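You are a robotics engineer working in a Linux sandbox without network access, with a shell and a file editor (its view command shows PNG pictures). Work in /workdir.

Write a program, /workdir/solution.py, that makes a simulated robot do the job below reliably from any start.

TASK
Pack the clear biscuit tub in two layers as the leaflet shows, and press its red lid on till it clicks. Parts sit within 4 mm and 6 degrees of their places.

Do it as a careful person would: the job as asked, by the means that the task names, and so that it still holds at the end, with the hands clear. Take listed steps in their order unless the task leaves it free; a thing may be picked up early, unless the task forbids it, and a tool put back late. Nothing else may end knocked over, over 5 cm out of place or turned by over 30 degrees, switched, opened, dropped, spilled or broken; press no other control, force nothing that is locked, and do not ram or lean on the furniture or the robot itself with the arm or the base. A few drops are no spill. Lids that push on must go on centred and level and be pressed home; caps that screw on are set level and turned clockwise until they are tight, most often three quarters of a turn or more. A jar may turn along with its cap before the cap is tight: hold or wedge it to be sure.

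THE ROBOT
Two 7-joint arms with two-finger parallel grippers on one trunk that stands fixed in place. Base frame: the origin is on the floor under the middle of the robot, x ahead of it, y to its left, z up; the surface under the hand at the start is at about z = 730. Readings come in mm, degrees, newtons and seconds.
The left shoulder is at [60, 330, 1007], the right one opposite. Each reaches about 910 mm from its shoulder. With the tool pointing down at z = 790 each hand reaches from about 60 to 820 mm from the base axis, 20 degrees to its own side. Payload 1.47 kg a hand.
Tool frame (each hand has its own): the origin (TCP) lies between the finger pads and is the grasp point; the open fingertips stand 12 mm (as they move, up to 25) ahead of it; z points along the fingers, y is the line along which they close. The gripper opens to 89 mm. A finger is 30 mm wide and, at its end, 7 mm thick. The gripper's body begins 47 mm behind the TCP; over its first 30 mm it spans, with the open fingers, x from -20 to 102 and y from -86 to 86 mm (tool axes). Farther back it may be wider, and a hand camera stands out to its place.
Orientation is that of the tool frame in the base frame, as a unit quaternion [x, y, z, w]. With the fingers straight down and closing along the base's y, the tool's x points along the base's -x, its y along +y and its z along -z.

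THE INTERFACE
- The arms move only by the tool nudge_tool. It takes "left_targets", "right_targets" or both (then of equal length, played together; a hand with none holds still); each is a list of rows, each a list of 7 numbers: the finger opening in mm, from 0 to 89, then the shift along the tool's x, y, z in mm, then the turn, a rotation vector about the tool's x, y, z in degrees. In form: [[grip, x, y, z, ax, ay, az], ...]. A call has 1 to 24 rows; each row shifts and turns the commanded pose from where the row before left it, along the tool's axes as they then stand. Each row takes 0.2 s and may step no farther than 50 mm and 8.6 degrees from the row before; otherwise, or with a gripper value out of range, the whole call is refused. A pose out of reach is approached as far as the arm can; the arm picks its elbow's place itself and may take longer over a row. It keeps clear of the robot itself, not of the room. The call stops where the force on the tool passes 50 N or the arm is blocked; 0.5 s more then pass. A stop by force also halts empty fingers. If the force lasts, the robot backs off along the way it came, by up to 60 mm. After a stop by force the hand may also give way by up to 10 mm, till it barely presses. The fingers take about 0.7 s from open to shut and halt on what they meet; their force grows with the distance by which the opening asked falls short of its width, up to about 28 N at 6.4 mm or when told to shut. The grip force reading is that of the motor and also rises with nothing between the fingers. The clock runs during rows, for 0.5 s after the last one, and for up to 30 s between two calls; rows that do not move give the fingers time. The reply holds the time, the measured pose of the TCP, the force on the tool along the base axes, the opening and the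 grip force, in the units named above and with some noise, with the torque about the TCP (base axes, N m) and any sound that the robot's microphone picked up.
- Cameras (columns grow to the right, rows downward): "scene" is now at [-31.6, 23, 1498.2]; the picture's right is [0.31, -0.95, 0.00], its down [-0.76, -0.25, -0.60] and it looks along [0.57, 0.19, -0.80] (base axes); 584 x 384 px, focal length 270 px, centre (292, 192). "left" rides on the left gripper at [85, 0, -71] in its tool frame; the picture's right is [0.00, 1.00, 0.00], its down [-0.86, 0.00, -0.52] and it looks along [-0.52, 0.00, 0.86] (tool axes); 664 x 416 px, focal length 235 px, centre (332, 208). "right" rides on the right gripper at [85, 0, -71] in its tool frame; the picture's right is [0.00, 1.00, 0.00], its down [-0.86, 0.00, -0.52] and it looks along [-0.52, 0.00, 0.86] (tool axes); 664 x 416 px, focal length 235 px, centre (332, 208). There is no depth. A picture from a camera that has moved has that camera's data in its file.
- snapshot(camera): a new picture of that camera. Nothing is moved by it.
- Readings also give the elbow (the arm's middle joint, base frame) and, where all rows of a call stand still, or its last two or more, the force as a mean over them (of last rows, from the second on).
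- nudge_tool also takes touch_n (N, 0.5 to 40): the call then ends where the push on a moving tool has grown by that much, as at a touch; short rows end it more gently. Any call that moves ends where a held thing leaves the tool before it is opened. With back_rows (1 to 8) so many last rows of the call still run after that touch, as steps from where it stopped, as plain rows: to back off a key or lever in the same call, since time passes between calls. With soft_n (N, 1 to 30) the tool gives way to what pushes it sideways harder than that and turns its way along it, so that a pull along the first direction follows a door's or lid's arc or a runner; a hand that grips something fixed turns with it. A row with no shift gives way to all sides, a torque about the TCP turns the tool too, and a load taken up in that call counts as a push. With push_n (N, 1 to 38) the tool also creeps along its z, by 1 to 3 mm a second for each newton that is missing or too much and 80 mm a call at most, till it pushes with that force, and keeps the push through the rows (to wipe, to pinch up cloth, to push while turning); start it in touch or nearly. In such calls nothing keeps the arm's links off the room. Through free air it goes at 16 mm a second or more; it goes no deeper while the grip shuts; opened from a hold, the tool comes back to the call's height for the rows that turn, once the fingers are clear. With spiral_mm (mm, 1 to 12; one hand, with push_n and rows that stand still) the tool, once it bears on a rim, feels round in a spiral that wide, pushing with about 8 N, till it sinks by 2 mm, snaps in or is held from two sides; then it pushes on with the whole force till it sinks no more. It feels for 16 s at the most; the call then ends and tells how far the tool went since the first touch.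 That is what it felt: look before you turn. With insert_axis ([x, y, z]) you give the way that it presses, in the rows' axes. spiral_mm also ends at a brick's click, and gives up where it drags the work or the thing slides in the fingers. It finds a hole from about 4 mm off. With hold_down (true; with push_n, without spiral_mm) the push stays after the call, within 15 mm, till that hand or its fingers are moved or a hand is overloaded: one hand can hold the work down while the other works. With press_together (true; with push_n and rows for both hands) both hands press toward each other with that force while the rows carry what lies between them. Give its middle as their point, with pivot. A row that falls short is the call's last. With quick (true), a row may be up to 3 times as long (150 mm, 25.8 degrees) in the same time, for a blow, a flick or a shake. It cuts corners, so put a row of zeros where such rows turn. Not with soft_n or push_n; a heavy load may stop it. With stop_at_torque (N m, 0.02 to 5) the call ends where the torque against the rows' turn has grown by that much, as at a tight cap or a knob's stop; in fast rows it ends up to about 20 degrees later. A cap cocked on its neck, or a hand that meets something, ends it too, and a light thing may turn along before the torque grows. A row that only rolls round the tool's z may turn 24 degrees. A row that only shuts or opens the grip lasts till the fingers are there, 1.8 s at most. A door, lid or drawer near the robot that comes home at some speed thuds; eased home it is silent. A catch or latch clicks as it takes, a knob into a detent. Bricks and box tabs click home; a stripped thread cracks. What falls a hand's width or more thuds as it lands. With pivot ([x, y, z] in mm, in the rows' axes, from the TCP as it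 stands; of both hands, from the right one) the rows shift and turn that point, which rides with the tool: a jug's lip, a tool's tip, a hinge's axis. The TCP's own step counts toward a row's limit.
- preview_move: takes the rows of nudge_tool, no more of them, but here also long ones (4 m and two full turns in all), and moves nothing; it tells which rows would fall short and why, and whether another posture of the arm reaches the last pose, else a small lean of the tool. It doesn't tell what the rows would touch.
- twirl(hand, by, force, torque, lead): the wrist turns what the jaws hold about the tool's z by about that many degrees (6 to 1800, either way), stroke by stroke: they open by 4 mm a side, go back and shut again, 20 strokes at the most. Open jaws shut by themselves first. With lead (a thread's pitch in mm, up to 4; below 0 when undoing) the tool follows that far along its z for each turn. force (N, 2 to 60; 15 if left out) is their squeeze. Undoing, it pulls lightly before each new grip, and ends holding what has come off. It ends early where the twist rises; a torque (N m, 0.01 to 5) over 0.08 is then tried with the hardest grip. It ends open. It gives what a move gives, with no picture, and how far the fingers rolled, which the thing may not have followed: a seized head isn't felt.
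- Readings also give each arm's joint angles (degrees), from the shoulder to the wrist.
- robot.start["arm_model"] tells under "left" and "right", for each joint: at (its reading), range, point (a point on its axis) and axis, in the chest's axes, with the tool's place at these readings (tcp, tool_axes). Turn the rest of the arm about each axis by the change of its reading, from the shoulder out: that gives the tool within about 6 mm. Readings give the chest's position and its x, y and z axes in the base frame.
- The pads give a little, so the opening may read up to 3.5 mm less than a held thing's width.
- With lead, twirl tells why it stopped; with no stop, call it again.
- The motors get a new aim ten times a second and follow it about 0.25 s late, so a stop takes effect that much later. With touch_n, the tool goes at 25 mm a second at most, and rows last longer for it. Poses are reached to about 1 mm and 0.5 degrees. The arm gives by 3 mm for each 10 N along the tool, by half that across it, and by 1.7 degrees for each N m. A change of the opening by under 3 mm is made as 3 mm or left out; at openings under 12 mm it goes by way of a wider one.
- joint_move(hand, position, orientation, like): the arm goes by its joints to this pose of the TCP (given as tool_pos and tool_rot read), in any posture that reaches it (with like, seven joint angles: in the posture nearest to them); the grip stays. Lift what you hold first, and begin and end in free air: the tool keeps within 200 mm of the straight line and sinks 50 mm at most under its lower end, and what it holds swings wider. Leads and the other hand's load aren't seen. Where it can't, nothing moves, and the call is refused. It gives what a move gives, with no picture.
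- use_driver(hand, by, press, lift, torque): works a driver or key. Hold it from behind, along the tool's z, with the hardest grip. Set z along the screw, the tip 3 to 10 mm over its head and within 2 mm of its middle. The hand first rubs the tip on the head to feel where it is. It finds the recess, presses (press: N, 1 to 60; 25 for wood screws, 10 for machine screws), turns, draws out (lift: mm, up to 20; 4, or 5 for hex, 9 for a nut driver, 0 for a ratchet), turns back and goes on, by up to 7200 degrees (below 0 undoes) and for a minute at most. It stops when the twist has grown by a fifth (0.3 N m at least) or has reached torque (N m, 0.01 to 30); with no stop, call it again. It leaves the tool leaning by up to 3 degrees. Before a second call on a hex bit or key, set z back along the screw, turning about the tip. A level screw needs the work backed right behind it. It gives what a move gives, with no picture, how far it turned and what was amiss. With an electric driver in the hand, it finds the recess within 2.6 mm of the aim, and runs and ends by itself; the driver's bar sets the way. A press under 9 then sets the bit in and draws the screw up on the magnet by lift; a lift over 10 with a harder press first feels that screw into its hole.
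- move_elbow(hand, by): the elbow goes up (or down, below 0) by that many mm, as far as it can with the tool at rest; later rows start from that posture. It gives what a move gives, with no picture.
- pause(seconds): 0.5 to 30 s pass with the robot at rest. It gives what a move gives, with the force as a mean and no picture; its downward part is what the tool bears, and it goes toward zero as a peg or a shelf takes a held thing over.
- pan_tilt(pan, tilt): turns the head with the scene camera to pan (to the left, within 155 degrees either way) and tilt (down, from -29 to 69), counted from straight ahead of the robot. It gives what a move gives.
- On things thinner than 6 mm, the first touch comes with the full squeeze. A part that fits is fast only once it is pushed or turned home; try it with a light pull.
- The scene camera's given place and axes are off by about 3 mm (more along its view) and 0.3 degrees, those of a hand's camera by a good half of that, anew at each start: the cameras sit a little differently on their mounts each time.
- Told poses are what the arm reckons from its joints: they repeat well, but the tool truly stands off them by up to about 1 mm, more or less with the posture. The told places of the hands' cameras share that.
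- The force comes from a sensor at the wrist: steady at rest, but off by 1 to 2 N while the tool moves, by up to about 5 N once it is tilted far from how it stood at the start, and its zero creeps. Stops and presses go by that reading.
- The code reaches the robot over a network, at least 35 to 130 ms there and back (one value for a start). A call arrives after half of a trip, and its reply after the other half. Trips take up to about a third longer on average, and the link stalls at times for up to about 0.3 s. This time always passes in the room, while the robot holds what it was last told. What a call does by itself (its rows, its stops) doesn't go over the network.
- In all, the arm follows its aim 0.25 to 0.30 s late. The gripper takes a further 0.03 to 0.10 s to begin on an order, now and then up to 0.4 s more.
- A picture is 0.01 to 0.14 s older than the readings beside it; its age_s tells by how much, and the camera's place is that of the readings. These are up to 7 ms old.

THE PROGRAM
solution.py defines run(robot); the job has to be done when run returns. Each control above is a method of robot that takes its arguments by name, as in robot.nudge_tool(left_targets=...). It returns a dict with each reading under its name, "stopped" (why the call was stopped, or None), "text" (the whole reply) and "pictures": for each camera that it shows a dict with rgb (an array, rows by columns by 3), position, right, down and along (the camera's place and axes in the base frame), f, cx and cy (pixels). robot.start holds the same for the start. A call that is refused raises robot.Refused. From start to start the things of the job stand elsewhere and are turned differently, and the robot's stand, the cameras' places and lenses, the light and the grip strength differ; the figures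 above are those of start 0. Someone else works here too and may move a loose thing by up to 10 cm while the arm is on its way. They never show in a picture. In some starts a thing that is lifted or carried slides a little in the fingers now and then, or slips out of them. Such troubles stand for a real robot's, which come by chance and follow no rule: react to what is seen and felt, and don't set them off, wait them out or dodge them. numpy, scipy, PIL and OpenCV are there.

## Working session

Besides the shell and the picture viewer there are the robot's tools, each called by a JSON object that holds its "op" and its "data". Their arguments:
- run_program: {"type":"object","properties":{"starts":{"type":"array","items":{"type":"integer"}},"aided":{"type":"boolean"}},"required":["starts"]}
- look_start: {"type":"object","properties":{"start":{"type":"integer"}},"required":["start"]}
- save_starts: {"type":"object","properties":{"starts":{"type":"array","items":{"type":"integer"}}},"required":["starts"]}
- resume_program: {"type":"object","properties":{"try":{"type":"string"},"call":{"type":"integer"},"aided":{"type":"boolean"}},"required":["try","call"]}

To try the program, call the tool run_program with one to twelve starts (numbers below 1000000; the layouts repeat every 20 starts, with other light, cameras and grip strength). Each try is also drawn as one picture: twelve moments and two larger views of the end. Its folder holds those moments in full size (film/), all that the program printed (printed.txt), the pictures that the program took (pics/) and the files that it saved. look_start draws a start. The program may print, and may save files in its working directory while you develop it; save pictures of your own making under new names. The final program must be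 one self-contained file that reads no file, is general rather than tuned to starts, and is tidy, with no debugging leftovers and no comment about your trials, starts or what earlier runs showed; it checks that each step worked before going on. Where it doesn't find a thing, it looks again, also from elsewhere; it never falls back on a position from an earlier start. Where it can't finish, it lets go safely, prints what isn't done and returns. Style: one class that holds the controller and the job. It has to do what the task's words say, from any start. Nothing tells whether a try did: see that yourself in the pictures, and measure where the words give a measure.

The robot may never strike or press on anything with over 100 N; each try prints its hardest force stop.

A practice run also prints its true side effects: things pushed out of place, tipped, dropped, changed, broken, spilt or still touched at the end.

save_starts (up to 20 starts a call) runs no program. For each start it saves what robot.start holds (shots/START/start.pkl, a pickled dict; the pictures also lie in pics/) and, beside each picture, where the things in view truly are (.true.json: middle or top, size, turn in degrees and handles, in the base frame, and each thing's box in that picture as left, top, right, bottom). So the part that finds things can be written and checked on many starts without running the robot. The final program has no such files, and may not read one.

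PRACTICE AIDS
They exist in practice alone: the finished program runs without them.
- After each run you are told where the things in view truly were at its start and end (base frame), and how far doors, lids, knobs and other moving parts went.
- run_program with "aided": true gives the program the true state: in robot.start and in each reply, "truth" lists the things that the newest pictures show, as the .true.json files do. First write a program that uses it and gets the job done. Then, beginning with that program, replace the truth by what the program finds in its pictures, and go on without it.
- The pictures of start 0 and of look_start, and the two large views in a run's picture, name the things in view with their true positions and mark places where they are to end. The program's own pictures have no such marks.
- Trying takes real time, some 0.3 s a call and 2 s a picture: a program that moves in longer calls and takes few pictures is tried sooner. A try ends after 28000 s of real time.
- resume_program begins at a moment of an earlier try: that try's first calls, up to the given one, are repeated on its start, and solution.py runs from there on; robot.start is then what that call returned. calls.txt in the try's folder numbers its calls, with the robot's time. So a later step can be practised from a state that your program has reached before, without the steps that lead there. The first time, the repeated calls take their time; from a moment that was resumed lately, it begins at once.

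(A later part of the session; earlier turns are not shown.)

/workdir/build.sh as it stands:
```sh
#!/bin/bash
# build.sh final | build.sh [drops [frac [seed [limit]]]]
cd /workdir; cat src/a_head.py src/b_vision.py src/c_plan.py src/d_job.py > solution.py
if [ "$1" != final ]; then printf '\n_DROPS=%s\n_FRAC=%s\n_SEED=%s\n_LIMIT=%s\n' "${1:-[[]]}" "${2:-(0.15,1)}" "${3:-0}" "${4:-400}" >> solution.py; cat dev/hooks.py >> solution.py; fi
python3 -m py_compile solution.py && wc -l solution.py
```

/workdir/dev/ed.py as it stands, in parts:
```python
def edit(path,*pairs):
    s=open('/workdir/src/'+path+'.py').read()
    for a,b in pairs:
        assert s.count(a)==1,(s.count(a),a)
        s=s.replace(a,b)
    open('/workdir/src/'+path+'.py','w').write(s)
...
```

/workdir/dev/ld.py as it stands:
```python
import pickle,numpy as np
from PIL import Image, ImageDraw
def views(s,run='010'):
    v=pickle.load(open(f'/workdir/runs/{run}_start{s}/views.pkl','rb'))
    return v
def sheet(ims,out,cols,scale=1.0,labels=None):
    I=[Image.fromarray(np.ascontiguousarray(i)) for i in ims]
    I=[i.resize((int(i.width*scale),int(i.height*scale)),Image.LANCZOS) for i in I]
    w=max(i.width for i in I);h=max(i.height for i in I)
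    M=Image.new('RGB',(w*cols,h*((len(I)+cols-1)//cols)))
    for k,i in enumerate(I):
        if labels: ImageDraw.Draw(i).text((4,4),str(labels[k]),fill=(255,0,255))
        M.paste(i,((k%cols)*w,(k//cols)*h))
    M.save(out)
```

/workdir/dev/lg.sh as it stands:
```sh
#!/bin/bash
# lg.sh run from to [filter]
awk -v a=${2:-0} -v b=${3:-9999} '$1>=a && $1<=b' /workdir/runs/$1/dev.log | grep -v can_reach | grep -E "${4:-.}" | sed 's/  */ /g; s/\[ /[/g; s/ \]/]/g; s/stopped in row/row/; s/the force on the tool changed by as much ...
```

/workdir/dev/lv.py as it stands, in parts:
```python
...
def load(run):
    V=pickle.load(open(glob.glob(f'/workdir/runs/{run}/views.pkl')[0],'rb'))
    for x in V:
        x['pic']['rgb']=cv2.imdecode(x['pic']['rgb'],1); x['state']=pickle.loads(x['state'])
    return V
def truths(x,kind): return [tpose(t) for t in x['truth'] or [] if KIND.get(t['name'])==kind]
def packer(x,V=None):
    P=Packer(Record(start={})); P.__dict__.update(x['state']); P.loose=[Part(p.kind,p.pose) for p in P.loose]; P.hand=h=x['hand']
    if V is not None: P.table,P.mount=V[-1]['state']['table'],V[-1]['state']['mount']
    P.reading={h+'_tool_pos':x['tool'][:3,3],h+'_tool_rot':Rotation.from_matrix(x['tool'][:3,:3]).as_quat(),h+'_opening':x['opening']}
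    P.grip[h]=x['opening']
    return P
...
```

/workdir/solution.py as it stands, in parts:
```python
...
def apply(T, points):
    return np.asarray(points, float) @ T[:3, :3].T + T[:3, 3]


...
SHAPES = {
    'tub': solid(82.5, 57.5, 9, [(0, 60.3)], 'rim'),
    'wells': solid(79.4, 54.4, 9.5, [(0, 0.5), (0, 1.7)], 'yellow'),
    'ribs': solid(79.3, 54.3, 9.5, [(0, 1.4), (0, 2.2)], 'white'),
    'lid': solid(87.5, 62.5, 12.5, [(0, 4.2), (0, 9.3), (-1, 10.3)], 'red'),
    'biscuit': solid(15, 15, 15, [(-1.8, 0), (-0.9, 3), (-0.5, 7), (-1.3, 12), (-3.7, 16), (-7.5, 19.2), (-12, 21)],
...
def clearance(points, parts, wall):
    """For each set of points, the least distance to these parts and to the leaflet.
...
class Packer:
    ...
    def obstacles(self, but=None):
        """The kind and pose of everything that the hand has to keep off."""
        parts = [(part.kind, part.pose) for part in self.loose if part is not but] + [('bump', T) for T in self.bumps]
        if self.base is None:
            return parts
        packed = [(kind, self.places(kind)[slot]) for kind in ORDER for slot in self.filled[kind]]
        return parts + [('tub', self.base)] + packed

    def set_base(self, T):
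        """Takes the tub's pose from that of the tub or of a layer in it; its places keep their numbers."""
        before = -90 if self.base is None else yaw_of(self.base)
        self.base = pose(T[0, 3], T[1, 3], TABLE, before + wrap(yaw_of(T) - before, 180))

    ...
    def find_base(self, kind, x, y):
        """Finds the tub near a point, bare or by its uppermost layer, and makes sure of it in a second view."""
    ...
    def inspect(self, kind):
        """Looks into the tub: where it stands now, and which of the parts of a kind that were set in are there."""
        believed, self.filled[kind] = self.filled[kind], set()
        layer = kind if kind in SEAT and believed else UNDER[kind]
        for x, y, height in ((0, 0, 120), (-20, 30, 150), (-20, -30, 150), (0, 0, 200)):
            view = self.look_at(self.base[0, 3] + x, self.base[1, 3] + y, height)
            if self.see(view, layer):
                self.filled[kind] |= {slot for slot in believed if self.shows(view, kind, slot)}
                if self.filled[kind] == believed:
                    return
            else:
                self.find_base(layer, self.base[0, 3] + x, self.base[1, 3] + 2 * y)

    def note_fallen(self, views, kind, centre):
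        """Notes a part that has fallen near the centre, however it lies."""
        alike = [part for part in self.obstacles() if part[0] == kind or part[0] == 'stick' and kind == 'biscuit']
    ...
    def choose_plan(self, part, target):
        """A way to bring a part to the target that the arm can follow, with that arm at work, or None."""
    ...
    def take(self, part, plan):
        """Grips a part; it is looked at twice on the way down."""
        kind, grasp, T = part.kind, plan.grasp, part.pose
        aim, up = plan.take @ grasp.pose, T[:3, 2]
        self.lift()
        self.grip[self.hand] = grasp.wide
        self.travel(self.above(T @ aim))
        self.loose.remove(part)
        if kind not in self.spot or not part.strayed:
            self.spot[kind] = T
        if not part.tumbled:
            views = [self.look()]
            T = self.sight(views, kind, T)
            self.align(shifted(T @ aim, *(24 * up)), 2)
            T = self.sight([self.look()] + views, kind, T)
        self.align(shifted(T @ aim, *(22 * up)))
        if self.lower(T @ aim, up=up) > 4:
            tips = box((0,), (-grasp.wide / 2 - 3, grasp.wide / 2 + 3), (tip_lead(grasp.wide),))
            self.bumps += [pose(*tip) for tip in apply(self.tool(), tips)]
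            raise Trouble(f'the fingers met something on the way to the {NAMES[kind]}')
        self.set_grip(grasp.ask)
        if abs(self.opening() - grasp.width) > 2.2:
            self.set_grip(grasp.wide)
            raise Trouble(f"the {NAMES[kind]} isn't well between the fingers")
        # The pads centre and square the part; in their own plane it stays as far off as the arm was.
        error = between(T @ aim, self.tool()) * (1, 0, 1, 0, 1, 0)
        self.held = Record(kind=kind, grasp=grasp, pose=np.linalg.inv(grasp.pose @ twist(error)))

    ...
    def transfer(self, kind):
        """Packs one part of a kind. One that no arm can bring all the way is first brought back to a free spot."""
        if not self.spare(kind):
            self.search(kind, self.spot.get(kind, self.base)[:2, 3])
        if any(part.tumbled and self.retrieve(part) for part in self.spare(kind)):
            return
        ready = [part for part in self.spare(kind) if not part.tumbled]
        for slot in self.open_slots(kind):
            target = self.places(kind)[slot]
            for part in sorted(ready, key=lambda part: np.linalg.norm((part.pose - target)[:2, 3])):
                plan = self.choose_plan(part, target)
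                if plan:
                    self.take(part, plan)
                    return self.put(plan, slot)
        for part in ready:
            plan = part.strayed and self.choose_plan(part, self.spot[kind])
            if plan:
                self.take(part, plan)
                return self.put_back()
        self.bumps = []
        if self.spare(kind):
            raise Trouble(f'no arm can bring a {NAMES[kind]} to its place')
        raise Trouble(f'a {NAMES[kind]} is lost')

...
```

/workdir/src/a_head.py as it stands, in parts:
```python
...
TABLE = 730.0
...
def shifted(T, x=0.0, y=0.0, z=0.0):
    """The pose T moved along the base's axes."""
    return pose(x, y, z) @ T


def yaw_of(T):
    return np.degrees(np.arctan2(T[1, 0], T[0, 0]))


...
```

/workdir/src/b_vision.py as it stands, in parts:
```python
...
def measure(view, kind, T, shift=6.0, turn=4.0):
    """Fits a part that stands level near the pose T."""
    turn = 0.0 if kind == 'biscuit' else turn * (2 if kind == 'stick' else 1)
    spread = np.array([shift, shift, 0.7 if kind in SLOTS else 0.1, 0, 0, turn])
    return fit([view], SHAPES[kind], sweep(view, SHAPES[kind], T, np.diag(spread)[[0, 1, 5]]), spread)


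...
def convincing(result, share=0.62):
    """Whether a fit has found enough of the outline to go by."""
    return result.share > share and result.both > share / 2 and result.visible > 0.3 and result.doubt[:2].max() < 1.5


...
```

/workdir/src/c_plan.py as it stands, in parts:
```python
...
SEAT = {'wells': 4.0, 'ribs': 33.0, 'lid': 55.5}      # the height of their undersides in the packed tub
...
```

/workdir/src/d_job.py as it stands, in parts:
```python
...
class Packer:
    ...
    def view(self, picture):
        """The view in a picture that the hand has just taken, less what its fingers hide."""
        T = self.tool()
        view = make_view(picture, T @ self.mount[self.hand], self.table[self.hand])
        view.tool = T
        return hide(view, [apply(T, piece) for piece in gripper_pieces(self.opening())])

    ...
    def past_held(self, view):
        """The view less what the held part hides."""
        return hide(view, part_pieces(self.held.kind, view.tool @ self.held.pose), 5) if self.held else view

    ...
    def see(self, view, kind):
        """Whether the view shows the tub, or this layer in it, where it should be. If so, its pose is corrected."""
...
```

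```bash
cd /workdir && dev/lg.sh 035_start13 289 520 | cut -c1-200 | grep -v ' align \| lower ' | head -150
```

```text
289 snap 84 l [751. 148.6 850.2] [-0.1 9.9 -0.1]
289 fit ribs 1 [750.5 148.9 762.9] y-86.0 t0.0 sh 1.00/1.00 vis 1.00 dbt 0.11 ERR [-0.5 -1.1 -0.1] -0.0 tilt 0
289 fit other 1 [750.9 148.8 762.9] y-86.1 t0.0 sh 0.86/0.80 vis 1.00 dbt 0.13 
289 fit stick 1 [747.6 203.9 765.7] y4.0 t0.0 sh 0.98/0.96 vis 1.00 dbt 0.43 ERR [-0.4 -1.1 -0.3] 0.0 tilt 0
289 shows ('stick', 0, True)
289 inspect ('stick', {0}, [array([585.8, 98.4, 733.8]), array([611.5, 408. , 733.8])])
291 snap 85 l [564. 98.5 899.7] [0. 0.3 0.]
291 locate stick 0 []
293 snap 86 l [535. 187.9 930.5] [0.1 -0.1 0.]
293 locate stick 0 []
295 snap 87 l [533.4 8.9 928.8] [0.1 -0.1 0.]
295 locate stick 0 []
295 fallen stick [620.7 100.9 751.4] y-8.9 t0.0 ERR [21.7 -1.1 3.4] -9.9 tilt 4
295 browning stick [620.7 100.9 751.4] False 174
295 search ('stick', 0, [array([585.8, 98.4, 733.8]), array([611.5, 408. , 733.8]), array([620.7, 100.9, 751.4])])
296 choose_plan == stick [620.7 100.9 751.4] left w58 take [81.1 -0. 0.] put [18.1 -0. 0.] cost 5.1 q [-13 36 61 94 -33 70 -125]
299 ! [621.5 99.9 785.2] F [0.0, -0.2, 0.8] M [0.04, 0.04, -0.01] open 68.0 row 6 (left hand): touch
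299 TROUBLE the fingers met something on the way to the cheese stick
302 snap 88 l [750.8 149.2 850.9] [-0.1 10.3 0.1]
302 fit ribs 1 [750.8 149. 762.9] y-86.1 t0.0 sh 1.00/1.00 vis 1.00 dbt 0.11 ERR [-0.2 -1. -0.1] -0.1 tilt 0
302 fit other 1 [751.2 149. 762.9] y-86.1 t0.0 sh 0.84/0.77 vis 1.00 dbt 0.13 
302 fit stick 1 [747.9 204.1 765.7] y4.0 t0.0 sh 0.99/0.96 vis 1.00 dbt 0.47 ERR [-0.1 -0.9 -0.3] 0.0 tilt 0
302 shows ('stick', 0, True)
302 inspect ('stick', {0}, [array([585.8, 98.4, 733.8]), array([611.5, 408. , 733.8])])
304 snap 89 l [621.5 99.3 899.6] [-0.1 -0.1 -0.2]
304 locate stick 0 []
306 snap 90 l [591. 189.7 929.9] [0. 0.1 0.]
306 locate stick 0 []
308 snap 91 l [592. 10.3 929.7] [0.2 0.1 -0.]
308 locate stick 0 []
308 fallen stick [622. 100.7 749.8] y-26.2 t0.0 ERR [23. -1.3 1.8] -27.2 tilt 4
308 browning stick [622. 100.7 749.8] True 176
308 search ('stick', 0, [array([585.8, 98.4, 733.8]), array([611.5, 408. , 733.8]), array([622. , 100.7, 749.8])])
309 choose_plan == stick [622. 100.7 749.8] left w16 take [153.8 -0. 0.] put [108.1 -0. 0.] cost 5.7 q [-5 43 54 78 -35 76 -130]
314 ! [622.4 100.1 789.5] F [0.1, -0.3, 1.0] M [0.06, 0.03, -0.02] open 25.6 row 5 (left hand): touch
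314 TROUBLE the fingers met something on the way to the cheese stick
318 snap 92 l [751.7 148. 850.1] [-0.2 10.1 0.]
318 fit ribs 1 [750.9 149. 762.9] y-86.1 t0.0 sh 0.99/0.99 vis 1.00 dbt 0.13 ERR [-0.1 -1. -0.1] -0.1 tilt 0
318 fit other 1 [751.3 149. 762.9] y-86.1 t0.0 sh 0.88/0.88 vis 1.00 dbt 0.13 
318 fit stick 1 [748.1 204.1 765.7] y4.0 t0.0 sh 0.99/0.99 vis 1.00 dbt 0.45 ERR [0.1 -0.9 -0.3] -0.0 tilt 0
318 shows ('stick', 0, True)
318 inspect ('stick', {0}, [array([585.8, 98.4, 733.8]), array([611.5, 408. , 733.8])])
320 snap 93 l [621.9 99.9 900.4] [-0.2 -0.1 -0.2]
320 locate stick 0 []
322 snap 94 l [591.7 189.4 929.8] [0.3 0.2 0.5]
322 locate stick 0 []
324 snap 95 l [592.1 10.4 930.7] [0.1 -0.1 -0.2]
324 locate stick 0 []
324 fallen stick [622.3 100.6 749.2] y-27.1 t0.0 ERR [23.3 -1.4 1.2] -28.1 tilt 4
324 browning stick [622.3 100.6 749.2] True 175
324 search ('stick', 0, [array([585.8, 98.4, 733.8]), array([611.5, 408. , 733.8]), array([622.3, 100.6, 749.2])])
324 choose_plan NO PLAN
325 choose_plan == stick [585.8 98.4 733.8] left w16 take [-1.8 15. -5.] put [3.9 15. -5.] cost 9.5 q [-4 43 53 78 -34 75 -131]
327 snap 96 l [554.3 101.7 835.3] [-1.7 14.9 -5.]
327 fit stick 1 [588.4 96.8 733.9] y-0.1 t0.0 sh 0.70/0.54 vis 1.00 dbt 0.60 ERR [2.4 -1.2 -0.1] 0.9 tilt 4
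329 snap 97 l [556.3 99.3 791.2] [-0.6 14.9 -4.9]
329 fit stick 1 [589.3 96.8 734.1] y-0.0 t0.0 sh 0.63/0.47 vis 1.00 dbt 0.70 ERR [3.3 -1.2 0.1] 1.0 tilt 4
329 fit stick 2 [586.7 97.2 736.7] y0.1 t0.0 sh 0.66/0.50 vis 1.00 dbt 0.90 ERR [0.7 -0.8 2.7] 1.1 tilt 4
329 fit stick 2 [588.5 96.8 734.] y-0.1 t0.0 sh 0.64/0.40 vis 1.00 dbt 0.38 ERR [2.5 -1.2 0.] 0.9 tilt 4
332 set_grip 11.0 -> 16.0 13.4
334 snap 98 l [723.7 92.8 837.6] [4.1 15.1 -4.9]
334 fit stick 1 [755.5 93.1 807.6] y4.1 t0.3 sh 0.09/0.00 vis 0.31 dbt 0.60 ERR [2.5 0.1 2.6] 1.1 tilt 6
334 see_held [-22.1 1.4 39.9]
334 fit ribs 1 [749.9 148.7 763.] y-86.1 t0.0 sh 0.84/0.84 vis 0.81 dbt 0.21 ERR [-1.1 -1.3 -0.] -0.1 tilt 0
334 fit other 1 [751.1 148.9 763.] y-85.9 t0.0 sh 0.92/0.82 vis 0.55 dbt 0.20 
336 ! [723.4 92.7 803.7] F [0.1, 0.0, 0.9] M [0.02, -0.04, 0.0] open 16.0 row 5 (left hand): touch
341 ! [723.4 91.9 803.7] F [-0.2, -0.1, 0.7] M [0.04, -0.03, 0.02] open 16.0 row 5 (left hand): touch
346 ! [723. 94.1 800.7] F [-0.2, -0.3, 0.1] M [0.04, -0.05, 0.0] open 16.0 row 7 (left hand): touch
351 ! [723.3 88.8 807.4] F [0.1, -0.4, 0.1] M [0.04, -0.02, 0.01] open 16.0 row 3 (left hand): touch
356 ! [722.7 96.3 800.7] F [-0.2, -0.2, 0.3] M [0.03, -0.03, 0.0] open 16.0 row 7 (left hand): touch
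358 ! [723. 95.5 800.7] F [0.1, -0.2, 0.6] M [0.08, -0.09, 0.02] open 16.0 row 6 (left hand): touch
359 set_grip 20.5 -> 20.4 0.1
361 snap 99 l [723.1 95.1 835.4] [4.2 15.1 -5.]
361 fit ribs 1 [751.3 149.7 763.] y-85.7 t0.0 sh 0.81/0.77 vis 0.84 dbt 0.16 ERR [-1.7 -1.3 -0.] 0.3 tilt 0
361 fit other 1 [752.4 150.1 763.] y-85.6 t0.0 sh 0.88/0.83 vis 0.41 dbt 0.24 
361 fit stick 1 [755.8 93. 766.] y0.1 t0.0 sh 0.51/0.50 vis 1.00 dbt 0.72 ERR [3.8 -2. 0.] -1.9 tilt 4
361 shows ('stick', 1, True)
361 choose_plan NO PLAN
362 choose_plan == stick [611.5 408. 733.8] left w58 take [18.7 -10. -0.] put [94.4 -10. 0.] cost 3.4 q [-9 52 42 80 -45 48 -133]
364 snap 100 l [614.3 409. 833.7] [18.7 -9.8 -0.1]
364 fit stick 1 [611.2 407.7 733.4] y108.1 t0.0 sh 0.91/0.58 vis 1.00 dbt 0.46 ERR [-0.8 -2.3 3.4] 0.1 tilt 0
366 snap 101 l [614.2 408.6 784.9] [18.1 -10.2 0.]
366 fit stick 1 [611.2 407.9 732.7] y108.2 t0.0 sh 0.91/0.58 vis 1.00 dbt 0.35 ERR [-0.8 -2.1 2.7] 0.2 tilt 0
366 fit stick 2 [612.2 408.6 730.3] y108.0 t0.0 sh 1.00/1.00 vis 1.00 dbt 0.25 ERR [0.2 -1.4 0.3] 0.0 tilt 0
366 fit stick 2 [612.4 408.7 730.] y108.0 t0.0 sh 1.00/1.00 vis 1.00 dbt 0.15 ERR [0.4 -1.3 0.] 0.0 tilt 0
370 set_grip 53.5 -> 58.0 12.8
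372 snap 102 l [750.8 175.3 833.1] [94.4 -10.2 -0.2]
372 fit stick 1 [751.1 172.4 802.2] y4.2 t0.2 sh 0.80/0.14 vis 0.77 dbt 0.42 ERR [0.1 -0.6 -0.8] 0.2 tilt 0
372 see_held [-2.6 0. 31.]
372 fit ribs 1 [752.6 149.8 763.] y-85.8 t0.0 sh 0.92/0.82 vis 0.76 dbt 0.09 ERR [-0.4 -1.2 -0.] 0.2 tilt 0
372 fit other 1 [752.5 149.7 763.] y-85.8 t0.0 sh 0.97/0.90 vis 0.33 dbt 0.17 
375 ! [750.5 176.2 795.9] F [0.1, -0.6, 0.3] M [0.07, 0.05, 0.0] open 58.0 row 9 (left hand): touch
376 set_grip 63.0 -> 63.2 0.0
378 snap 103 l [750. 175.6 828.3] [94.4 -10.1 0.1]
378 fit ribs 1 [752.8 149.8 762.9] y-85.7 t0.0 sh 0.91/0.80 vis 0.78 dbt 0.10 ERR [-0.2 -1.2 -0.1] 0.3 tilt 0
378 fit other 1 [752.6 149.8 762.9] y-85.8 t0.0 sh 0.62/0.57 vis 0.34 dbt 0.23 
378 fit stick 1 [750.7 173. 765.9] y4.3 t0.0 sh 0.93/0.92 vis 1.00 dbt 0.29 ERR [-0.3 -1. -0.1] 0.3 tilt 0
378 shows ('stick', 2, True)
378 choose_plan NO PLAN
378 TROUBLE no arm can bring a cheese stick to its place
380 snap 104 l [753.6 149.9 849.9] [0.4 10. -0.3]
380 fit ribs 1 [752.2 149.5 763.] y-85.8 t0.0 sh 0.82/0.71 vis 1.00 dbt 0.13 ERR [-0.8 -1.5 -0.] 0.2 tilt 0
380 fit other 1 [752.4 149.9 763.] y-85.7 t0.0 sh 0.60/0.58 vis 1.00 dbt 0.16 
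380 fit stick 1 [749. 204.8 765.7] y4.3 t0.0 sh 0.91/0.90 vis 1.00 dbt 0.44 ERR [0. -1.2 -0.3] 0.3 tilt 0
380 shows ('stick', 0, True)
380 fit stick 1 [753.8 93.6 766.] y4.1 t0.0 sh 0.45/0.44 vis 1.00 dbt 0.44 ERR [1.8 -1.4 0.] 2.1 tilt 4
380 shows ('stick', 1, True)
380 fit stick 1 [751.2 173.2 765.5] y4.4 t0.0 sh 1.00/1.00 vis 1.00 dbt 0.49 ERR [0.2 -0.8 -0.5] 0.4 tilt 0
380 shows ('stick', 2, True)
380 inspect ('stick', {0, 1, 2}, [array([622.3, 100.6, 749.2])])
380 search ('stick', 0, [array([622.3, 100.6, 749.2])])
381 choose_plan == stick [622.3 100.6 749.2] left w58 take [62.9 -0. 0.] put [18.1 -0. 0.] cost 0.5 q [-6 56 38 64 -38 61 -148]
385 set_grip 53.5 -> 52.8 0.2
386 set_grip 68.0 -> 68.0 0.1
386 TROUBLE the cheese stick isn't well between the fingers
389 snap 105 l [753.2 149.2 849.5] [-0.2 10.2 0.]
389 fit ribs 1 [752.2 149.8 763.] y-85.8 t0.0 sh 0.83/0.73 vis 1.00 dbt 0.12 ERR [-0.8 -1.2 -0.] 0.2 tilt 0
389 fit other 1 [752.5 150. 763.] y-85.8 t0.0 sh 0.60/0.57 vis 1.00 dbt 0.16 
389 fit stick 1 [749.1 205. 765.7] y4.2 t0.0 sh 0.92/0.91 vis 1.00 dbt 0.46 ERR [0.1 -1. -0.3] 0.2 tilt 0
389 shows ('stick', 0, True)
389 fit stick 1 [753.8 93.6 766.] y3.9 t0.0 sh 0.42/0.41 vis 1.00 dbt 0.41 ERR [1.8 -1.4 0.] 1.9 tilt 4
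389 shows ('stick', 1, True)
389 fit stick 1 [751.2 173.4 765.5] y4.2 t0.0 sh 1.00/1.00 vis 1.00 dbt 0.50 ERR [0.2 -0.6 -0.5] 0.2 tilt 0
389 shows ('stick', 2, True)
389 inspect ('stick', {0, 1, 2}, [])
391 snap 106 l [622.9 100.8 900.9] [0. -0.2 0.]
391 locate stick 1 [(788, 186, 734, 0.9)]
393 snap 107 l [592.4 190.3 929.9] [0. -0. 0.]
393 locate stick 2 [(787, 169, 734, 0.89), (785, 72, 734, 0.76)]
395 snap 108 l [593. 10.6 930.5] [0. -0. 0.1]
395 locate stick 0 []
395 fallen stick None
397 snap 109 l [752.5 151.1 899.6] [-0.1 20.2 -0.1]
397 locate stick 2 [(774, 217, 734, 0.89), (812, 74, 734, 0.88)]
399 snap 110 l [722.8 238.9 930.1] [2.3 10. -0.1]
399 locate stick 2 [(771, 200, 734, 0.91), (774, 162, 734, 0.8)]
401 snap 111 l [722.6 60. 930.1] [0.1 19.8 -0.]
401 locate stick 0 []
401 fallen stick None
403 snap 112 l [601.7 149.7 899.2] [-0.2 0. -0.1]
403 locate stick 2 [(781, 214, 734, 0.82), (788, 80, 734, 0.74)]
405 snap 113 l [572.6 239.7 930.2] [0.2 -0. 0.]
405 locate stick 2 [(781, 198, 734, 0.86), (784, 161, 734, 0.83)]
407 snap 114 l [572.4 60.3 929.9] [-0. 0.2 0.1]
407 locate stick 1 [(783, 192, 734, 0.77)]
407 fallen stick None
409 snap 115 l [673.1 -89.5 900.] [0.2 19.9 -0.]
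409 locate stick 0 []
411 snap 116 l [642.2 -0.1 929.7] [-0.1 10. 0.2]
411 locate stick 0 []
```

```bash
cd /workdir && for r in runs/026_* runs/027_* runs/031_* runs/028_* runs/029_* runs/030_*; do t=$(grep -ih 'trouble' $r/printed.txt 2>/dev/null | cut -c1-80 | tr '\n' '|'); [ -n "$t" ] && echo "$r $t"; done; ls runs/031_start400; cat dev/hooks.py | tail -60
```

```text
runs/026_start230 T 22 Trouble: the tub isn't where it was.|
runs/026_start231 T 115 Trouble: the pineapple biscuit isn't where it was.|
runs/026_start233 T 158 Trouble: the ribbed insert catches above its place.|
runs/027_start304 T 16 Trouble: the well insert isn't where it was.|
runs/027_start306 T 38 Trouble: the pineapple biscuit isn't where it was.|
runs/027_start309 T 63 Trouble: the pineapple biscuit isn't where it was.|
runs/031_start401 Trouble: the well insert catches above its place.|Trouble: the well insert catches above its place.|Trouble: the well insert catches above its place.|Trouble: the well insert catches above its place.|Trouble: the well insert catches above its place.|
runs/031_start404 Trouble: the pineapple biscuit isn't where it was.|
runs/028_start1 T 24 Trouble: the tub isn't where it was.|T 141 Trouble: the pineapple biscuit slipped out of the fingers.|T 207 Trouble: the cheese stick slipped out of the fingers.|T 227 Trouble: the cheese stick isn't well between the fingers.|
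runs/028_start11 T 100 Trouble: the pineapple biscuit slipped out of the fingers.|T 114 Trouble: the pineapple biscuit isn't well between the fingers.|T 224 Trouble: no arm can bring a pineapple biscuit to its place.|T 284 Trouble: no arm can bring a pineapple biscuit to its place.|T 330 Trouble: no arm can bring a pineapple biscuit to its place.|T 370 Trouble: no arm can bring a pineapple biscuit to its place.|T 410 Trouble: no arm can bring a pineapple biscuit to its place.|T 452 Trouble: no arm can bring a pineapple biscuit to its place.|
runs/028_start19 T 38 Trouble: the pineapple biscuit slipped out of the fingers.|T 181 Trouble: the cheese stick slipped out of the fingers.|
runs/028_start2 T 111 Trouble: the pineapple biscuit slipped out of the fingers.|T 169 Trouble: no arm can bring a ribbed insert to its place.|T 175 Trouble: no arm can bring a ribbed insert to its place.|T 181 Trouble: no arm can bring a ribbed insert to its place.|T 187 Trouble: no arm can bring a ribbed insert to its place.|T 193 Trouble: no arm can bring a ribbed insert to its place.|T 199 Trouble: no arm can bring a ribbed insert to its place.|T 205 Trouble: no arm can bring a ribbed insert to its place.|T 211 Trouble: no arm can bring a ribbed insert to its place.|T 217 Trouble: no arm can bring a ribbed insert to its place.|T 223 Trouble: no arm can bring a ribbed insert to its place.|
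runs/028_start3 T 83 Trouble: the pineapple biscuit slipped out of the fingers.|T 181 Trouble: the cheese stick slipped out of the fingers.|
runs/028_start5 T 70 Trouble: the pineapple biscuit slipped out of the fingers.|T 162 Trouble: the cheese stick slipped out of the fingers.|
runs/028_start6 T 101 Trouble: the pineapple biscuit slipped out of the fingers.|T 126 Trouble: the pineapple biscuit slipped out of the fingers.|T 266 Trouble: the cheese stick slipped out of the fingers.|
runs/028_start9 T 67 Trouble: the pineapple biscuit slipped out of the fingers.|T 176 Trouble: no arm can bring a pineapple biscuit to its place.|T 299 Trouble: the cheese stick slipped out of the fingers.|T 340 Trouble: nudge_tool was refused: row 1 steps farther than a row can; nothi|
runs/029_start1 T 104 Trouble: the pineapple biscuit slipped out of the fingers.|T 218 Trouble: the cheese stick slipped out of the fingers.|
runs/029_start11 T 82 Trouble: the pineapple biscuit slipped out of the fingers.|T 260 Trouble: the cheese stick slipped out of the fingers.|
runs/029_start12 T 87 Trouble: the pineapple biscuit slipped out of the fingers.|T 211 Trouble: the cheese stick slipped out of the fingers.|
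runs/029_start13 T 50 Trouble: the pineapple biscuit isn't where it was.|T 104 Trouble: the pineapple biscuit slipped out of the fingers.|T 196 Trouble: the cheese stick slipped out of the fingers.|T 253 Trouble: the cheese stick catches above its place.|
runs/029_start15 T 19 Trouble: the well insert slipped out of the fingers.|T 55 Trouble: the pineapple biscuit slipped out of the fingers.|T 236 Trouble: the cheese stick slipped out of the fingers.|
runs/029_start18 T 100 Trouble: the pineapple biscuit slipped out of the fingers.|T 120 Trouble: no arm can bring a pineapple biscuit to its place.|T 122 Trouble: no arm can bring a pineapple biscuit to its place.|T 124 Trouble: no arm can bring a pineapple biscuit to its place.|T 126 Trouble: no arm can bring a pineapple biscuit to its place.|T 128 Trouble: no arm can bring a pineapple biscuit to its place.|T 130 Trouble: no arm can bring a pineapple biscuit to its place.|T 132 Trouble: no arm can bring a pineapple biscuit to its place.|T 134 Trouble: no arm can bring a pineapple biscuit to its place.|T 136 Trouble: no arm can bring a pineapple biscuit to its place.|
runs/029_start2 T 55 Trouble: the pineapple biscuit slipped out of the fingers.|T 64 Trouble: the pineapple biscuit isn't where it was.|T 224 Trouble: the cheese stick slipped out of the fingers.|T 252 Trouble: the cheese stick slipped out of the fingers.|
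runs/029_start8 T 73 Trouble: the pineapple biscuit slipped out of the fingers.|T 218 Trouble: the ribbed insert slipped out of the fingers.|T 290 Trouble: the cheese stick slipped out of the fingers.|
runs/030_start10 T 99 Trouble: the pineapple biscuit isn't where it was.|T 243 Trouble: the lid slipped out of the fingers.|
runs/030_start14 T 219 Trouble: the lid slipped out of the fingers.|
runs/030_start17 T 21 Trouble: the well insert slipped out of the fingers.|T 114 Trouble: the pineapple biscuit isn't where it was.|
runs/030_start3 T 140 Trouble: the ribbed insert slipped out of the fingers.|
runs/030_start4 T 136 Trouble: the ribbed insert slipped out of the fingers.|T 147 Trouble: the ribbed insert isn't where it was.|
runs/030_start7 T 38 Trouble: the pineapple biscuit slipped out of the fingers.|
calls.txt
film
film.png
pics
printed.txt
solution.py
def fit(views,shape,T,spread):
    r=_fit(views,shape,T,spread); kind=[k for k,v in SHAPES.items() if v is shape]
    if not _G.depth: _say('    fit',kind[0] if kind else 'other',len(views),_f(r.pose),'sh %.2f/%.2f vis %.2f dbt %.2f'%(r.share,r.both,r.visible,r.doubt[:2].max()),_err(kind[0],r.pose) if kind else '')
    return r
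_locate=locate
def locate(views,kind,*a,**k):
    _G.depth+=1; R=_locate(views,kind,*a,**k); _G.depth-=1
    _say('  locate',kind,len(R),[(*r.pose[:3,3].round().astype(int).tolist(),round(float(r.share),2)) for r in R])
    return R
def _wrap(name,show):
    if not hasattr(Packer,name): return
    f=getattr(Packer,name)
    def g(self,*a,**k):
        r=f(self,*a,**k); _say(name,show(self,r,*a,**k)); return r
    setattr(Packer,name,g)
_wrap('lower',lambda s,r,goal,*a,**k:'h %.1f xy %s F %s M %s'%(r,(s.tool()-goal)[:2,3],s.reading[s.hand+'_force'],s.reading[s.hand+'_moment']))
_wrap('align',lambda s,r,goal,*a,**k:between(s.tool(),goal))
_wrap('set_grip',lambda s,r,o:'%.1f -> %s %s'%(o,s.opening(),s.reading[s.hand+'_gripper_force']))
_wrap('contact',lambda s,r:'%s F %s'%(r,s.reading[s.hand+'_force']))
_wrap('see_held',lambda s,r,v:between(np.linalg.inv(s.held.grasp.pose),s.held.pose@np.linalg.inv(s.held.turn)) if hasattr(s.held,'turn') else s.held.pose[:3,3])
_wrap('can_reach',lambda s,r,p:r)
_wrap('choose_plan',lambda s,r,part,target:'NO PLAN' if r is None else '== %s %s %s w%.0f take %s put %s cost %.1f q %s'%(part.kind,part.pose[:3,3],r.hand,r.grasp.width,hand_angles(part.pose@r.take@r.grasp.pose),hand_angles(target@r.put@r.grasp.pose),r.cost,np.array(s.reading[s.hand+'_joint angles']).round().astype(int)))
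_wrap('unfold',lambda s,r:np.array(s.reading[s.hand+'_joint angles']))
_wrap('shows',lambda s,r,v,k,i:(k,i,bool(r)))
_wrap('inspect',lambda s,r,k:(k,s.filled[k],[(p.pose[:3,3]) for p in s.spare(k)]))
_wrap('search',lambda s,r,k,n:(k,s.missing(k),[(p.pose[:3,3]) for p in s.spare(k)]))
_lf=locate_fallen
def locate_fallen(views,kind,*a):
    _G.depth+=1; r=_lf(views,kind,*a); _G.depth-=1
    _say('  fallen',kind,*((None,) if r is None else (_f(r),_err(kind,r)))); return r
_br=browning
def browning(views,kind,T):
    r=_br(views,kind,T)
    if not r[0] or len(views)==3: _say('  browning',kind,T[:3,3],r[0],'%.0f'%np.degrees(np.arctan2(r[1][1],r[1][0])))
    return r
_wrap('set_down',lambda s,r,g:'%s q %s'%(hand_angles(g),np.array(s.reading[s.hand+'_joint angles']).round().astype(int)))
_tr=Packer.travel
def _tr2(self,goal):
    _tr(self,goal); e=between(self.tool(),goal)
    if np.linalg.norm(e)>3: _say('  travel off',e)
Packer.travel=_tr2
_wrap('put_back',lambda s,r:'')
def _ti(self,*a):
    Exception.__init__(self,*a); _say('TROUBLE',*a); print('T',_G.calls,end=' ')
Trouble.__init__=_ti
_run=run
class _Proxy:
    def __init__(s,r): s._r=r
    def __getattr__(s,n): return getattr(s._r,n)
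    def preview_move(s,**k):
        r=s._r.preview_move(**k); _G.calls+=1
        if 'fall short' in r['text']: _say('  preview',len(list(k.values())[0]),r['text'][:260])
        return r
def run(robot):
    t0=_time.time(); _G.rng=np.random.default_rng(int(abs(robot.start['left_tool_pos'][0]*10+robot.start['right_tool_pos'][1]*1000))+_SEED)
    _G.drop=list(_DROPS[_G.rng.integers(len(_DROPS))]); _G.skip=_G.rng.integers(0,{'biscuit':6,'stick':4}.get((_G.drop or [0])[0],1)); _G.fresh=True
    try: _run(_Proxy(robot))
    except Exception: print(_tb.format_exc()[-500:] if len(_G.views)<=_LIMIT else 'limit'); _say(_tb.format_exc())
    _pk.dump(_G.views,open('views.pkl','wb'))
    print('calls',_G.calls,'pics',len(_G.views),'real %.0f'%(_time.time()-t0),'robot',_G.packer.reading['time'],'click',_G.packer.clicked)
```

```bash
cd /workdir && tail -32 solution.py | cut -c1-220; grep -n '_DROPS=\|_FRAC=\|_SEED=\|_LIMIT=' solution.py; head -60 dev/hooks.py | cut -c1-240
```

```text
    _tr(self,goal); e=between(self.tool(),goal)
    if np.linalg.norm(e)>3: _say('  travel off',e)
Packer.travel=_tr2
_wrap('put_back',lambda s,r:'')
def _ti(self,*a):
    Exception.__init__(self,*a); _say('TROUBLE',*a); print('T',_G.calls,end=' ')
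Trouble.__init__=_ti
_run=run
class _Proxy:
    def __init__(s,r): s._r=r
    def __getattr__(s,n): return getattr(s._r,n)
    def preview_move(s,**k):
        r=s._r.preview_move(**k); _G.calls+=1
        if 'fall short' in r['text']: _say('  preview',len(list(k.values())[0]),r['text'][:260])
        return r
def run(robot):
    t0=_time.time(); _G.rng=np.random.default_rng(int(abs(robot.start['left_tool_pos'][0]*10+robot.start['right_tool_pos'][1]*1000))+_SEED)
    _G.drop=list(_DROPS[_G.rng.integers(len(_DROPS))]); _G.skip=_G.rng.integers(0,{'biscuit':6,'stick':4}.get((_G.drop or [0])[0],1)); _G.fresh=True
    try: _run(_Proxy(robot))
    except Exception: print(_tb.format_exc()[-500:] if len(_G.views)<=_LIMIT else 'limit'); _say(_tb.format_exc())
    _pk.dump(_G.views,open('views.pkl','wb'))
    print('calls',_G.calls,'pics',len(_G.views),'real %.0f'%(_time.time()-t0),'robot',_G.packer.reading['time'],'click',_G.packer.clicked)
_aim=Packer.aim
def _aim2(self,place):
    if not hasattr(_G,'moves'): _G.moves={'lid':0,'stick':_G.rng.integers(4),'biscuit':_G.rng.integers(6),'ribs':0}
    k=self.held.kind
    if _G.moves.get(k)==len(self.filled[k]):
        del _G.moves[k]
        a=_G.rng.choice([180,180,90,270,_G.rng.uniform(0,360)]); d=_G.rng.uniform(5,30); s=(d*np.cos(np.radians(a)),d*np.sin(np.radians(a)))
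        self.base=shifted(self.base,*s)@pose(yaw=_G.rng.uniform(-3,3)); _say('BASE OFF',k,np.array(s)); print('OFF',k,np.array(s).round(),end=' ')
    _aim(self,place)
Packer.aim=_aim2
1421:_DROPS=[[]]
1422:_FRAC=(0.3,1)
1423:_SEED=9
1424:_LIMIT=170


# ================= development hooks (not part of the final program)
import pickle as _pk, traceback as _tb, time as _time
_KIND={'biscuit tub':'tub','well insert':'wells','ribbed insert':'ribs','tub lid':'lid','pineapple biscuit':'biscuit','cheese stick':'stick'}
_G=Record(log=open('dev.log','w'),views=[],calls=0,packer=None,truth=[],depth=0)
np.set_printoptions(precision=1,suppress=True,linewidth=200)
def hand_angles(T):
    return Rotation.from_matrix(T[:3, :3] * (-1, 1, -1)).as_euler('ZYX', degrees=True) * (1, -1, 1)
def _say(*a):
    print('%d'%_G.calls,*a,file=_G.log,flush=True)
def _tp(t):
    k=_KIND[t['name']]
    return pose(*t['centre'][:2],t['foot_top_z'][0],t['yaw']+(90 if k=='stick' else 0))
def _err(kind,T):
    c=[t for t in _G.truth if _KIND.get(t['name'])==kind]
    if not c: return ''
    t=min(c,key=lambda t:np.linalg.norm((_tp(t)-T)[:3,3])); X=_tp(t)
    return 'ERR %s %s tilt %s'%((T-X)[:3,3],'' if kind=='biscuit' else '%.1f'%wrap(yaw_of(T)-yaw_of(X),180),t['tilt'])
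def _f(T): return '%s y%.1f t%.1f'%(T[:3,3],yaw_of(T),tilt_of(T))
_call=Packer.call
def _call2(self,name,**k):
    _G.packer=self
    if name=='nudge_tool' and _G.drop and self.held and _G.fresh and _G.drop[0]==self.held.kind:
        _G.fresh=False; _G.skip-=1
        if _G.skip<0:
            rows=k[self.hand+'_targets']; i=int(_G.rng.uniform(*_FRAC)*(len(rows)-3)); _G.drop.pop(0); _G.skip=_G.rng.integers(0,{'biscuit':6,'stick':4}.get((_G.drop or [0])[0],1))
            for row in rows[i:i+2]: row[0]=self.held.grasp.width+8
            k[self.hand+'_targets']=rows[:i+2]+[[rows[-1][0],0,0,0,0,0,0]]*4; _say('DROP',self.held.kind,i,len(rows))
    if not self.held: _G.fresh=True
    if len(_G.views)>_LIMIT: raise RuntimeError('limit')
    r=_call(self,name,**k); _G.calls+=1; h=self.hand
    if 'truth' in r: _G.truth=r['truth']
    if name=='snapshot':
        p=r['pictures'][k['camera']]; import inspect
        _G.views.append(dict(call=_G.calls,hand=h,camera=k['camera'],pic={**p,'rgb':cv2.imencode('.png',p['rgb'])[1]},tool=self.tool(),opening=self.opening(),truth=r.get('truth'),
            where=[f.function for f in inspect.stack()[1:7] if not f.function.startswith(('_','<'))],
            state=_pk.dumps({**{n:getattr(self,n) for n in ('table','mount','held','base','filled','wall')},'loose':[Record(**vars(p)) for p in self.loose]})))
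        _say('  snap',len(_G.views)-1,h[0],self.tool()[:3,3],hand_angles(self.tool()))
    elif r.get('stopped') or r.get('heard'):
        _say('  !',name,self.tool()[:3,3],'F',r.get(h+'_force'),'M',r.get(h+'_moment'),'open',self.opening(),(r.get('stopped') or '')[:110],r.get('heard') or '')
    return r
Packer.call=_call2
_fit=fit
def fit(views,shape,T,spread):
    r=_fit(views,shape,T,spread); kind=[k for k,v in SHAPES.items() if v is shape]
    if not _G.depth: _say('    fit',kind[0] if kind else 'other',len(views),_f(r.pose),'sh %.2f/%.2f vis %.2f dbt %.2f'%(r.share,r.both,r.visible,r.doubt[:2].max()),_err(kind[0],r.pose) if kind else '')
    return r
_locate=locate
def locate(views,kind,*a,**k):
    _G.depth+=1; R=_locate(views,kind,*a,**k); _G.depth-=1
    _say('  locate',kind,len(R),[(*r.pose[:3,3].round().astype(int).tolist(),round(float(r.share),2)) for r in R])
    return R
def _wrap(name,show):
    if not hasattr(Packer,name): return
    f=getattr(Packer,name)
    def g(self,*a,**k):
        r=f(self,*a,**k); _say(name,show(self,r,*a,**k)); return r
    setattr(Packer,name,g)
_wrap('lower',lambda s,r,goal,*a,**k:'h %.1f xy %s F %s M %s'%(r,(s.tool()-goal)[:2,3],s.reading[s.hand+'_force'],s.reading[s.hand+'_moment']))
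```

```bash
cd /workdir && tail -11 solution.py > dev/offhook.py && head -3 dev/offhook.py && cp -r src src_v4 && cat dev/lv.py | head -50 && cat dev/ed.py
```

```text
    print('calls',_G.calls,'pics',len(_G.views),'real %.0f'%(_time.time()-t0),'robot',_G.packer.reading['time'],'click',_G.packer.clicked)
_aim=Packer.aim
def _aim2(self,place):
# load logged views of a dev run
import sys,pickle,glob; sys.path.insert(0,'/workdir/dev')
from ld import sheet
exec(''.join(open(f'/workdir/src/{n}.py').read() for n in('a_head','b_vision','c_plan','d_job')))
np.set_printoptions(precision=2,suppress=True,linewidth=200)
KIND={'biscuit tub':'tub','well insert':'wells','ribbed insert':'ribs','tub lid':'lid','pineapple biscuit':'biscuit','cheese stick':'stick'}
def tpose(t):
    k=KIND[t['name']]
    return pose(*t['centre'][:2],t['foot_top_z'][0],t['yaw']+(90 if k=='stick' else 0))
def load(run):
    V=pickle.load(open(glob.glob(f'/workdir/runs/{run}/views.pkl')[0],'rb'))
    for x in V:
        x['pic']['rgb']=cv2.imdecode(x['pic']['rgb'],1); x['state']=pickle.loads(x['state'])
    return V
def truths(x,kind): return [tpose(t) for t in x['truth'] or [] if KIND.get(t['name'])==kind]
def packer(x,V=None):
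    P=Packer(Record(start={})); P.__dict__.update(x['state']); P.loose=[Part(p.kind,p.pose) for p in P.loose]; P.hand=h=x['hand']
    if V is not None: P.table,P.mount=V[-1]['state']['table'],V[-1]['state']['mount']
    P.reading={h+'_tool_pos':x['tool'][:3,3],h+'_tool_rot':Rotation.from_matrix(x['tool'][:3,:3]).as_quat(),h+'_opening':x['opening']}
    P.grip[h]=x['opening']
    return P
def vw(x,V=None): return packer(x,V).view(x['pic'])
def draw(x,v,fits,scale=2):
    im=cv2.resize(x['pic']['rgb'],None,fx=scale,fy=scale,interpolation=cv2.INTER_CUBIC)
    m=cv2.resize(v.seen,None,fx=scale,fy=scale,interpolation=cv2.INTER_NEAREST)
    cs,_=cv2.findContours(1-m,cv2.RETR_LIST,cv2.CHAIN_APPROX_SIMPLE); cv2.drawContours(im,cs,-1,(0,255,255),1)
    for r in fits:
        e,left,found=r.dbg; e=e[0]
        for p,l,f,s in zip(project(v,apply(r.pose,e.points)),left,found,e.seen):
            if s: cv2.circle(im,tuple(int(q) for q in (p+0.5)*scale),1,(0,0,255) if f and abs(l)<1 else (255,0,255),-1)
    return im[::-1,::-1]
def show(run,idx,cols=2,scale=1.0):
    V=load(run); sheet([V[i]['pic']['rgb'][::-1,::-1] for i in idx],'/tmp/m.png',cols,scale,idx)
if __name__=='__main__':
    show(sys.argv[1],[int(a) for a in sys.argv[2].split(',')],*[f(a) for f,a in zip((int,float),sys.argv[3:])])
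def edit(path,*pairs):
    s=open('/workdir/src/'+path+'.py').read()
    for a,b in pairs:
        assert s.count(a)==1,(s.count(a),a)
        s=s.replace(a,b)
    open('/workdir/src/'+path+'.py','w').write(s)
def cut(path,start,end,new):
    s=open('/workdir/src/'+path+'.py').read()
    assert s.count(start)==1,start
    a=s.index(start); b=s.index(end,a+1) if end else len(s)
    open('/workdir/src/'+path+'.py','w').write(s[:a]+new+s[b:])
```

```bash
cd /workdir && sed -i 1d dev/offhook.py && cat > dev/seetest.py <<'E'
exec(open('/workdir/dev/lv.py').read().split("if __name__")[0])
from multiprocessing import Pool
import os
cv2.setNumThreads(1)
def job(run):
    V=load(run); out=[]; rng=np.random.default_rng(1)
    for i,x in enumerate(V):
        w=x['where']; st=x['state']
        if st['base'] is None or not x['truth'] or not ({'aim','inspect','put'} & set(w[:4])) or 'seat_plate' in w or 'find_base' in w: continue
        f=st['filled']
        if f['lid'] or (st['held'] and st['held'].kind in SEAT): continue
        kind='ribs' if f['ribs'] else 'wells' if f['wells'] else None
        if not kind: continue
        tr=truths(x,kind)
        if not tr or abs(tr[0][2,3]-TABLE-SEAT[kind])>2: continue
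        P=packer(x,V); view=P.past_held(P.view(x['pic'])); X=tr[0]
        for d in (0,rng.uniform(6,16),rng.uniform(16,40)):
            a=np.radians(yaw_of(X)+rng.choice([0,90,180,270,rng.uniform(0,360)]))
            T=shifted(X,d*np.cos(a),d*np.sin(a)-1)
            r=measure(view,kind,T,4,2); r2=measure(view,kind,T,16,3)
            e=lambda r:np.linalg.norm((r.pose-X)[:2,3]+(0,1))
            out.append((run,i,kind,[q for q in w if q in('aim','inspect','put')][0],d,r.share,convincing(r,0.4),e(r),r2.share,convincing(r2,0.4),e(r2)))
    return out
if __name__=='__main__':
    runs=[os.path.basename(r) for r in sorted(glob.glob('/workdir/runs/03[0345]_*')) if os.path.exists(r+'/views.pkl')]
    with Pool(os.cpu_count()) as p: R=sum(p.map(job,runs),[])
    pickle.dump(R,open('/tmp/see.pkl','wb'))
    for kind in('wells','ribs'):
      for where in ('aim','put','inspect'):
        for lo,hi in((-1,1),(1,16),(16,50)):
            S=[r for r in R if r[2]==kind and r[3]==where and lo<r[4]<=hi]
            th=0.55 if kind=='ribs' else 0.4
            old=[(r[6] and r[5]>th,r[7]) for r in S]
            new=[((r[9] and r[8]>th,r[10]) if r[5]<0.75 and r[8]>r[5]+0.15 else o) for r,o in zip(S,old)]
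            f=lambda L:'ok %d wrong %d rej %d'%(sum(a and e<3 for a,e in L),sum(a and e>=3 for a,e in L),sum(not a for a,e in L))
            print(kind,where,lo,hi,'| old',f(old),'| new',f(new),'| share pct',np.percentile([r[5] for r in S],(0,5,50,95,100)) if S else '')
E
nproc; time python3 dev/seetest.py
```

```text
2
wells aim -1 1 | old ok 134 wrong 0 rej 0 | new ok 132 wrong 2 rej 0 | share pct [0.46 0.59 0.83 0.95 0.95]
wells aim 1 16 | old ok 9 wrong 17 rej 108 | new ok 105 wrong 29 rej 0 | share pct [0.18 0.26 0.37 0.79 0.94]
wells aim 16 50 | old ok 0 wrong 12 rej 122 | new ok 0 wrong 24 rej 110 | share pct [0.01 0.08 0.37 0.75 0.85]
wells put -1 1 | old ok 147 wrong 0 rej 0 | new ok 147 wrong 0 rej 0 | share pct [0.42 0.59 0.86 0.95 0.95]
wells put 1 16 | old ok 30 wrong 5 rej 112 | new ok 138 wrong 9 rej 0 | share pct [0.25 0.27 0.52 0.9  0.94]
wells put 16 50 | old ok 0 wrong 7 rej 140 | new ok 0 wrong 16 rej 131 | share pct [0.01 0.04 0.36 0.53 0.7 ]
wells inspect -1 1 | old ok 47 wrong 0 rej 0 | new ok 47 wrong 0 rej 0 | share pct [0.42 0.64 0.8  0.88 0.91]
wells inspect 1 16 | old ok 19 wrong 9 rej 19 | new ok 47 wrong 0 rej 0 | share pct [0.33 0.34 0.62 0.83 0.86]
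wells inspect 16 50 | old ok 0 wrong 4 rej 43 | new ok 0 wrong 9 rej 38 | share pct [0.02 0.19 0.33 0.54 0.61]
ribs aim -1 1 | old ok 101 wrong 0 rej 1 | new ok 101 wrong 0 rej 1 | share pct [0.67 0.76 0.97 1.   1.  ]
ribs aim 1 16 | old ok 10 wrong 21 rej 71 | new ok 78 wrong 17 rej 7 | share pct [0.07 0.23 0.49 0.91 1.  ]
ribs aim 16 50 | old ok 0 wrong 7 rej 95 | new ok 0 wrong 16 rej 86 | share pct [0.12 0.17 0.37 0.88 0.94]
ribs put -1 1 | old ok 105 wrong 0 rej 0 | new ok 105 wrong 0 rej 0 | share pct [0.72 0.75 0.87 1.   1.  ]
ribs put 1 16 | old ok 16 wrong 28 rej 61 | new ok 101 wrong 4 rej 0 | share pct [0.19 0.23 0.58 0.92 0.98]
ribs put 16 50 | old ok 0 wrong 24 rej 81 | new ok 0 wrong 31 rej 74 | share pct [0.1  0.19 0.41 0.85 0.89]
ribs inspect -1 1 | old ok 95 wrong 1 rej 12 | new ok 95 wrong 1 rej 12 | share pct [0.05 0.28 0.97 1.   1.  ]
ribs inspect 1 16 | old ok 20 wrong 25 rej 63 | new ok 95 wrong 1 rej 12 | share pct [0.02 0.15 0.56 0.99 1.  ]
ribs inspect 16 50 | old ok 0 wrong 26 rej 82 | new ok 3 wrong 27 rej 78 | share pct [0.   0.02 0.46 0.65 0.73]
real	2m17.479s
user	4m27.243s
sys	0m4.367s
```

```bash
cd /workdir && python3 - <<'E'
exec(open('/workdir/dev/ed.py').read())
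edit('d_job',
("""                    return
            else:
                self.find_base(layer, self.base[0, 3] + x, self.base[1, 3] + 2 * y)
""","""                    return
            self.find_base(layer, self.base[0, 3] + x, self.base[1, 3] + 2 * y)
"""),
("""    def set_base(self, T):
""","""    def has_spot(self, part):
        \"\"\"Whether one of this part's kind has left a spot on which nothing else has come to lie since.\"\"\"
        if part.kind not in self.spot:
            return False
        return clearance(apply(self.spot[part.kind], SHAPES[part.kind].points), self.obstacles(part), np.inf) > 1

    def set_base(self, T):
"""),
("""        if kind not in self.spot or not part.strayed:
""","""        if not (part.strayed and self.has_spot(part)):
"""),
("""            plan = part.strayed and self.choose_plan(part, self.spot[kind])
""","""            plan = part.strayed and self.has_spot(part) and self.choose_plan(part, self.spot[kind])
"""))
E
./build.sh "[['stick'],['biscuit'],['biscuit','stick']]" "(0.05,0.35)" 11 220 && cat dev/offhook.py >> solution.py && python3 -m py_compile solution.py && tail -12 solution.py | cut -c1-120
```

```text
1533 solution.py
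    _pk.dump(_G.views,open('views.pkl','wb'))
    print('calls',_G.calls,'pics',len(_G.views),'real %.0f'%(_time.time()-t0),'robot',_G.packer.reading['time'],'click',
_aim=Packer.aim
def _aim2(self,place):
    if not hasattr(_G,'moves'): _G.moves={'lid':0,'stick':_G.rng.integers(4),'biscuit':_G.rng.integers(6),'ribs':0}
    k=self.held.kind
    if _G.moves.get(k)==len(self.filled[k]):
        del _G.moves[k]
        a=_G.rng.choice([180,180,90,270,_G.rng.uniform(0,360)]); d=_G.rng.uniform(5,30); s=(d*np.cos(np.radians(a)),d*np
        self.base=shifted(self.base,*s)@pose(yaw=_G.rng.uniform(-3,3)); _say('BASE OFF',k,np.array(s)); print('OFF',k,np
    _aim(self,place)
Packer.aim=_aim2
```

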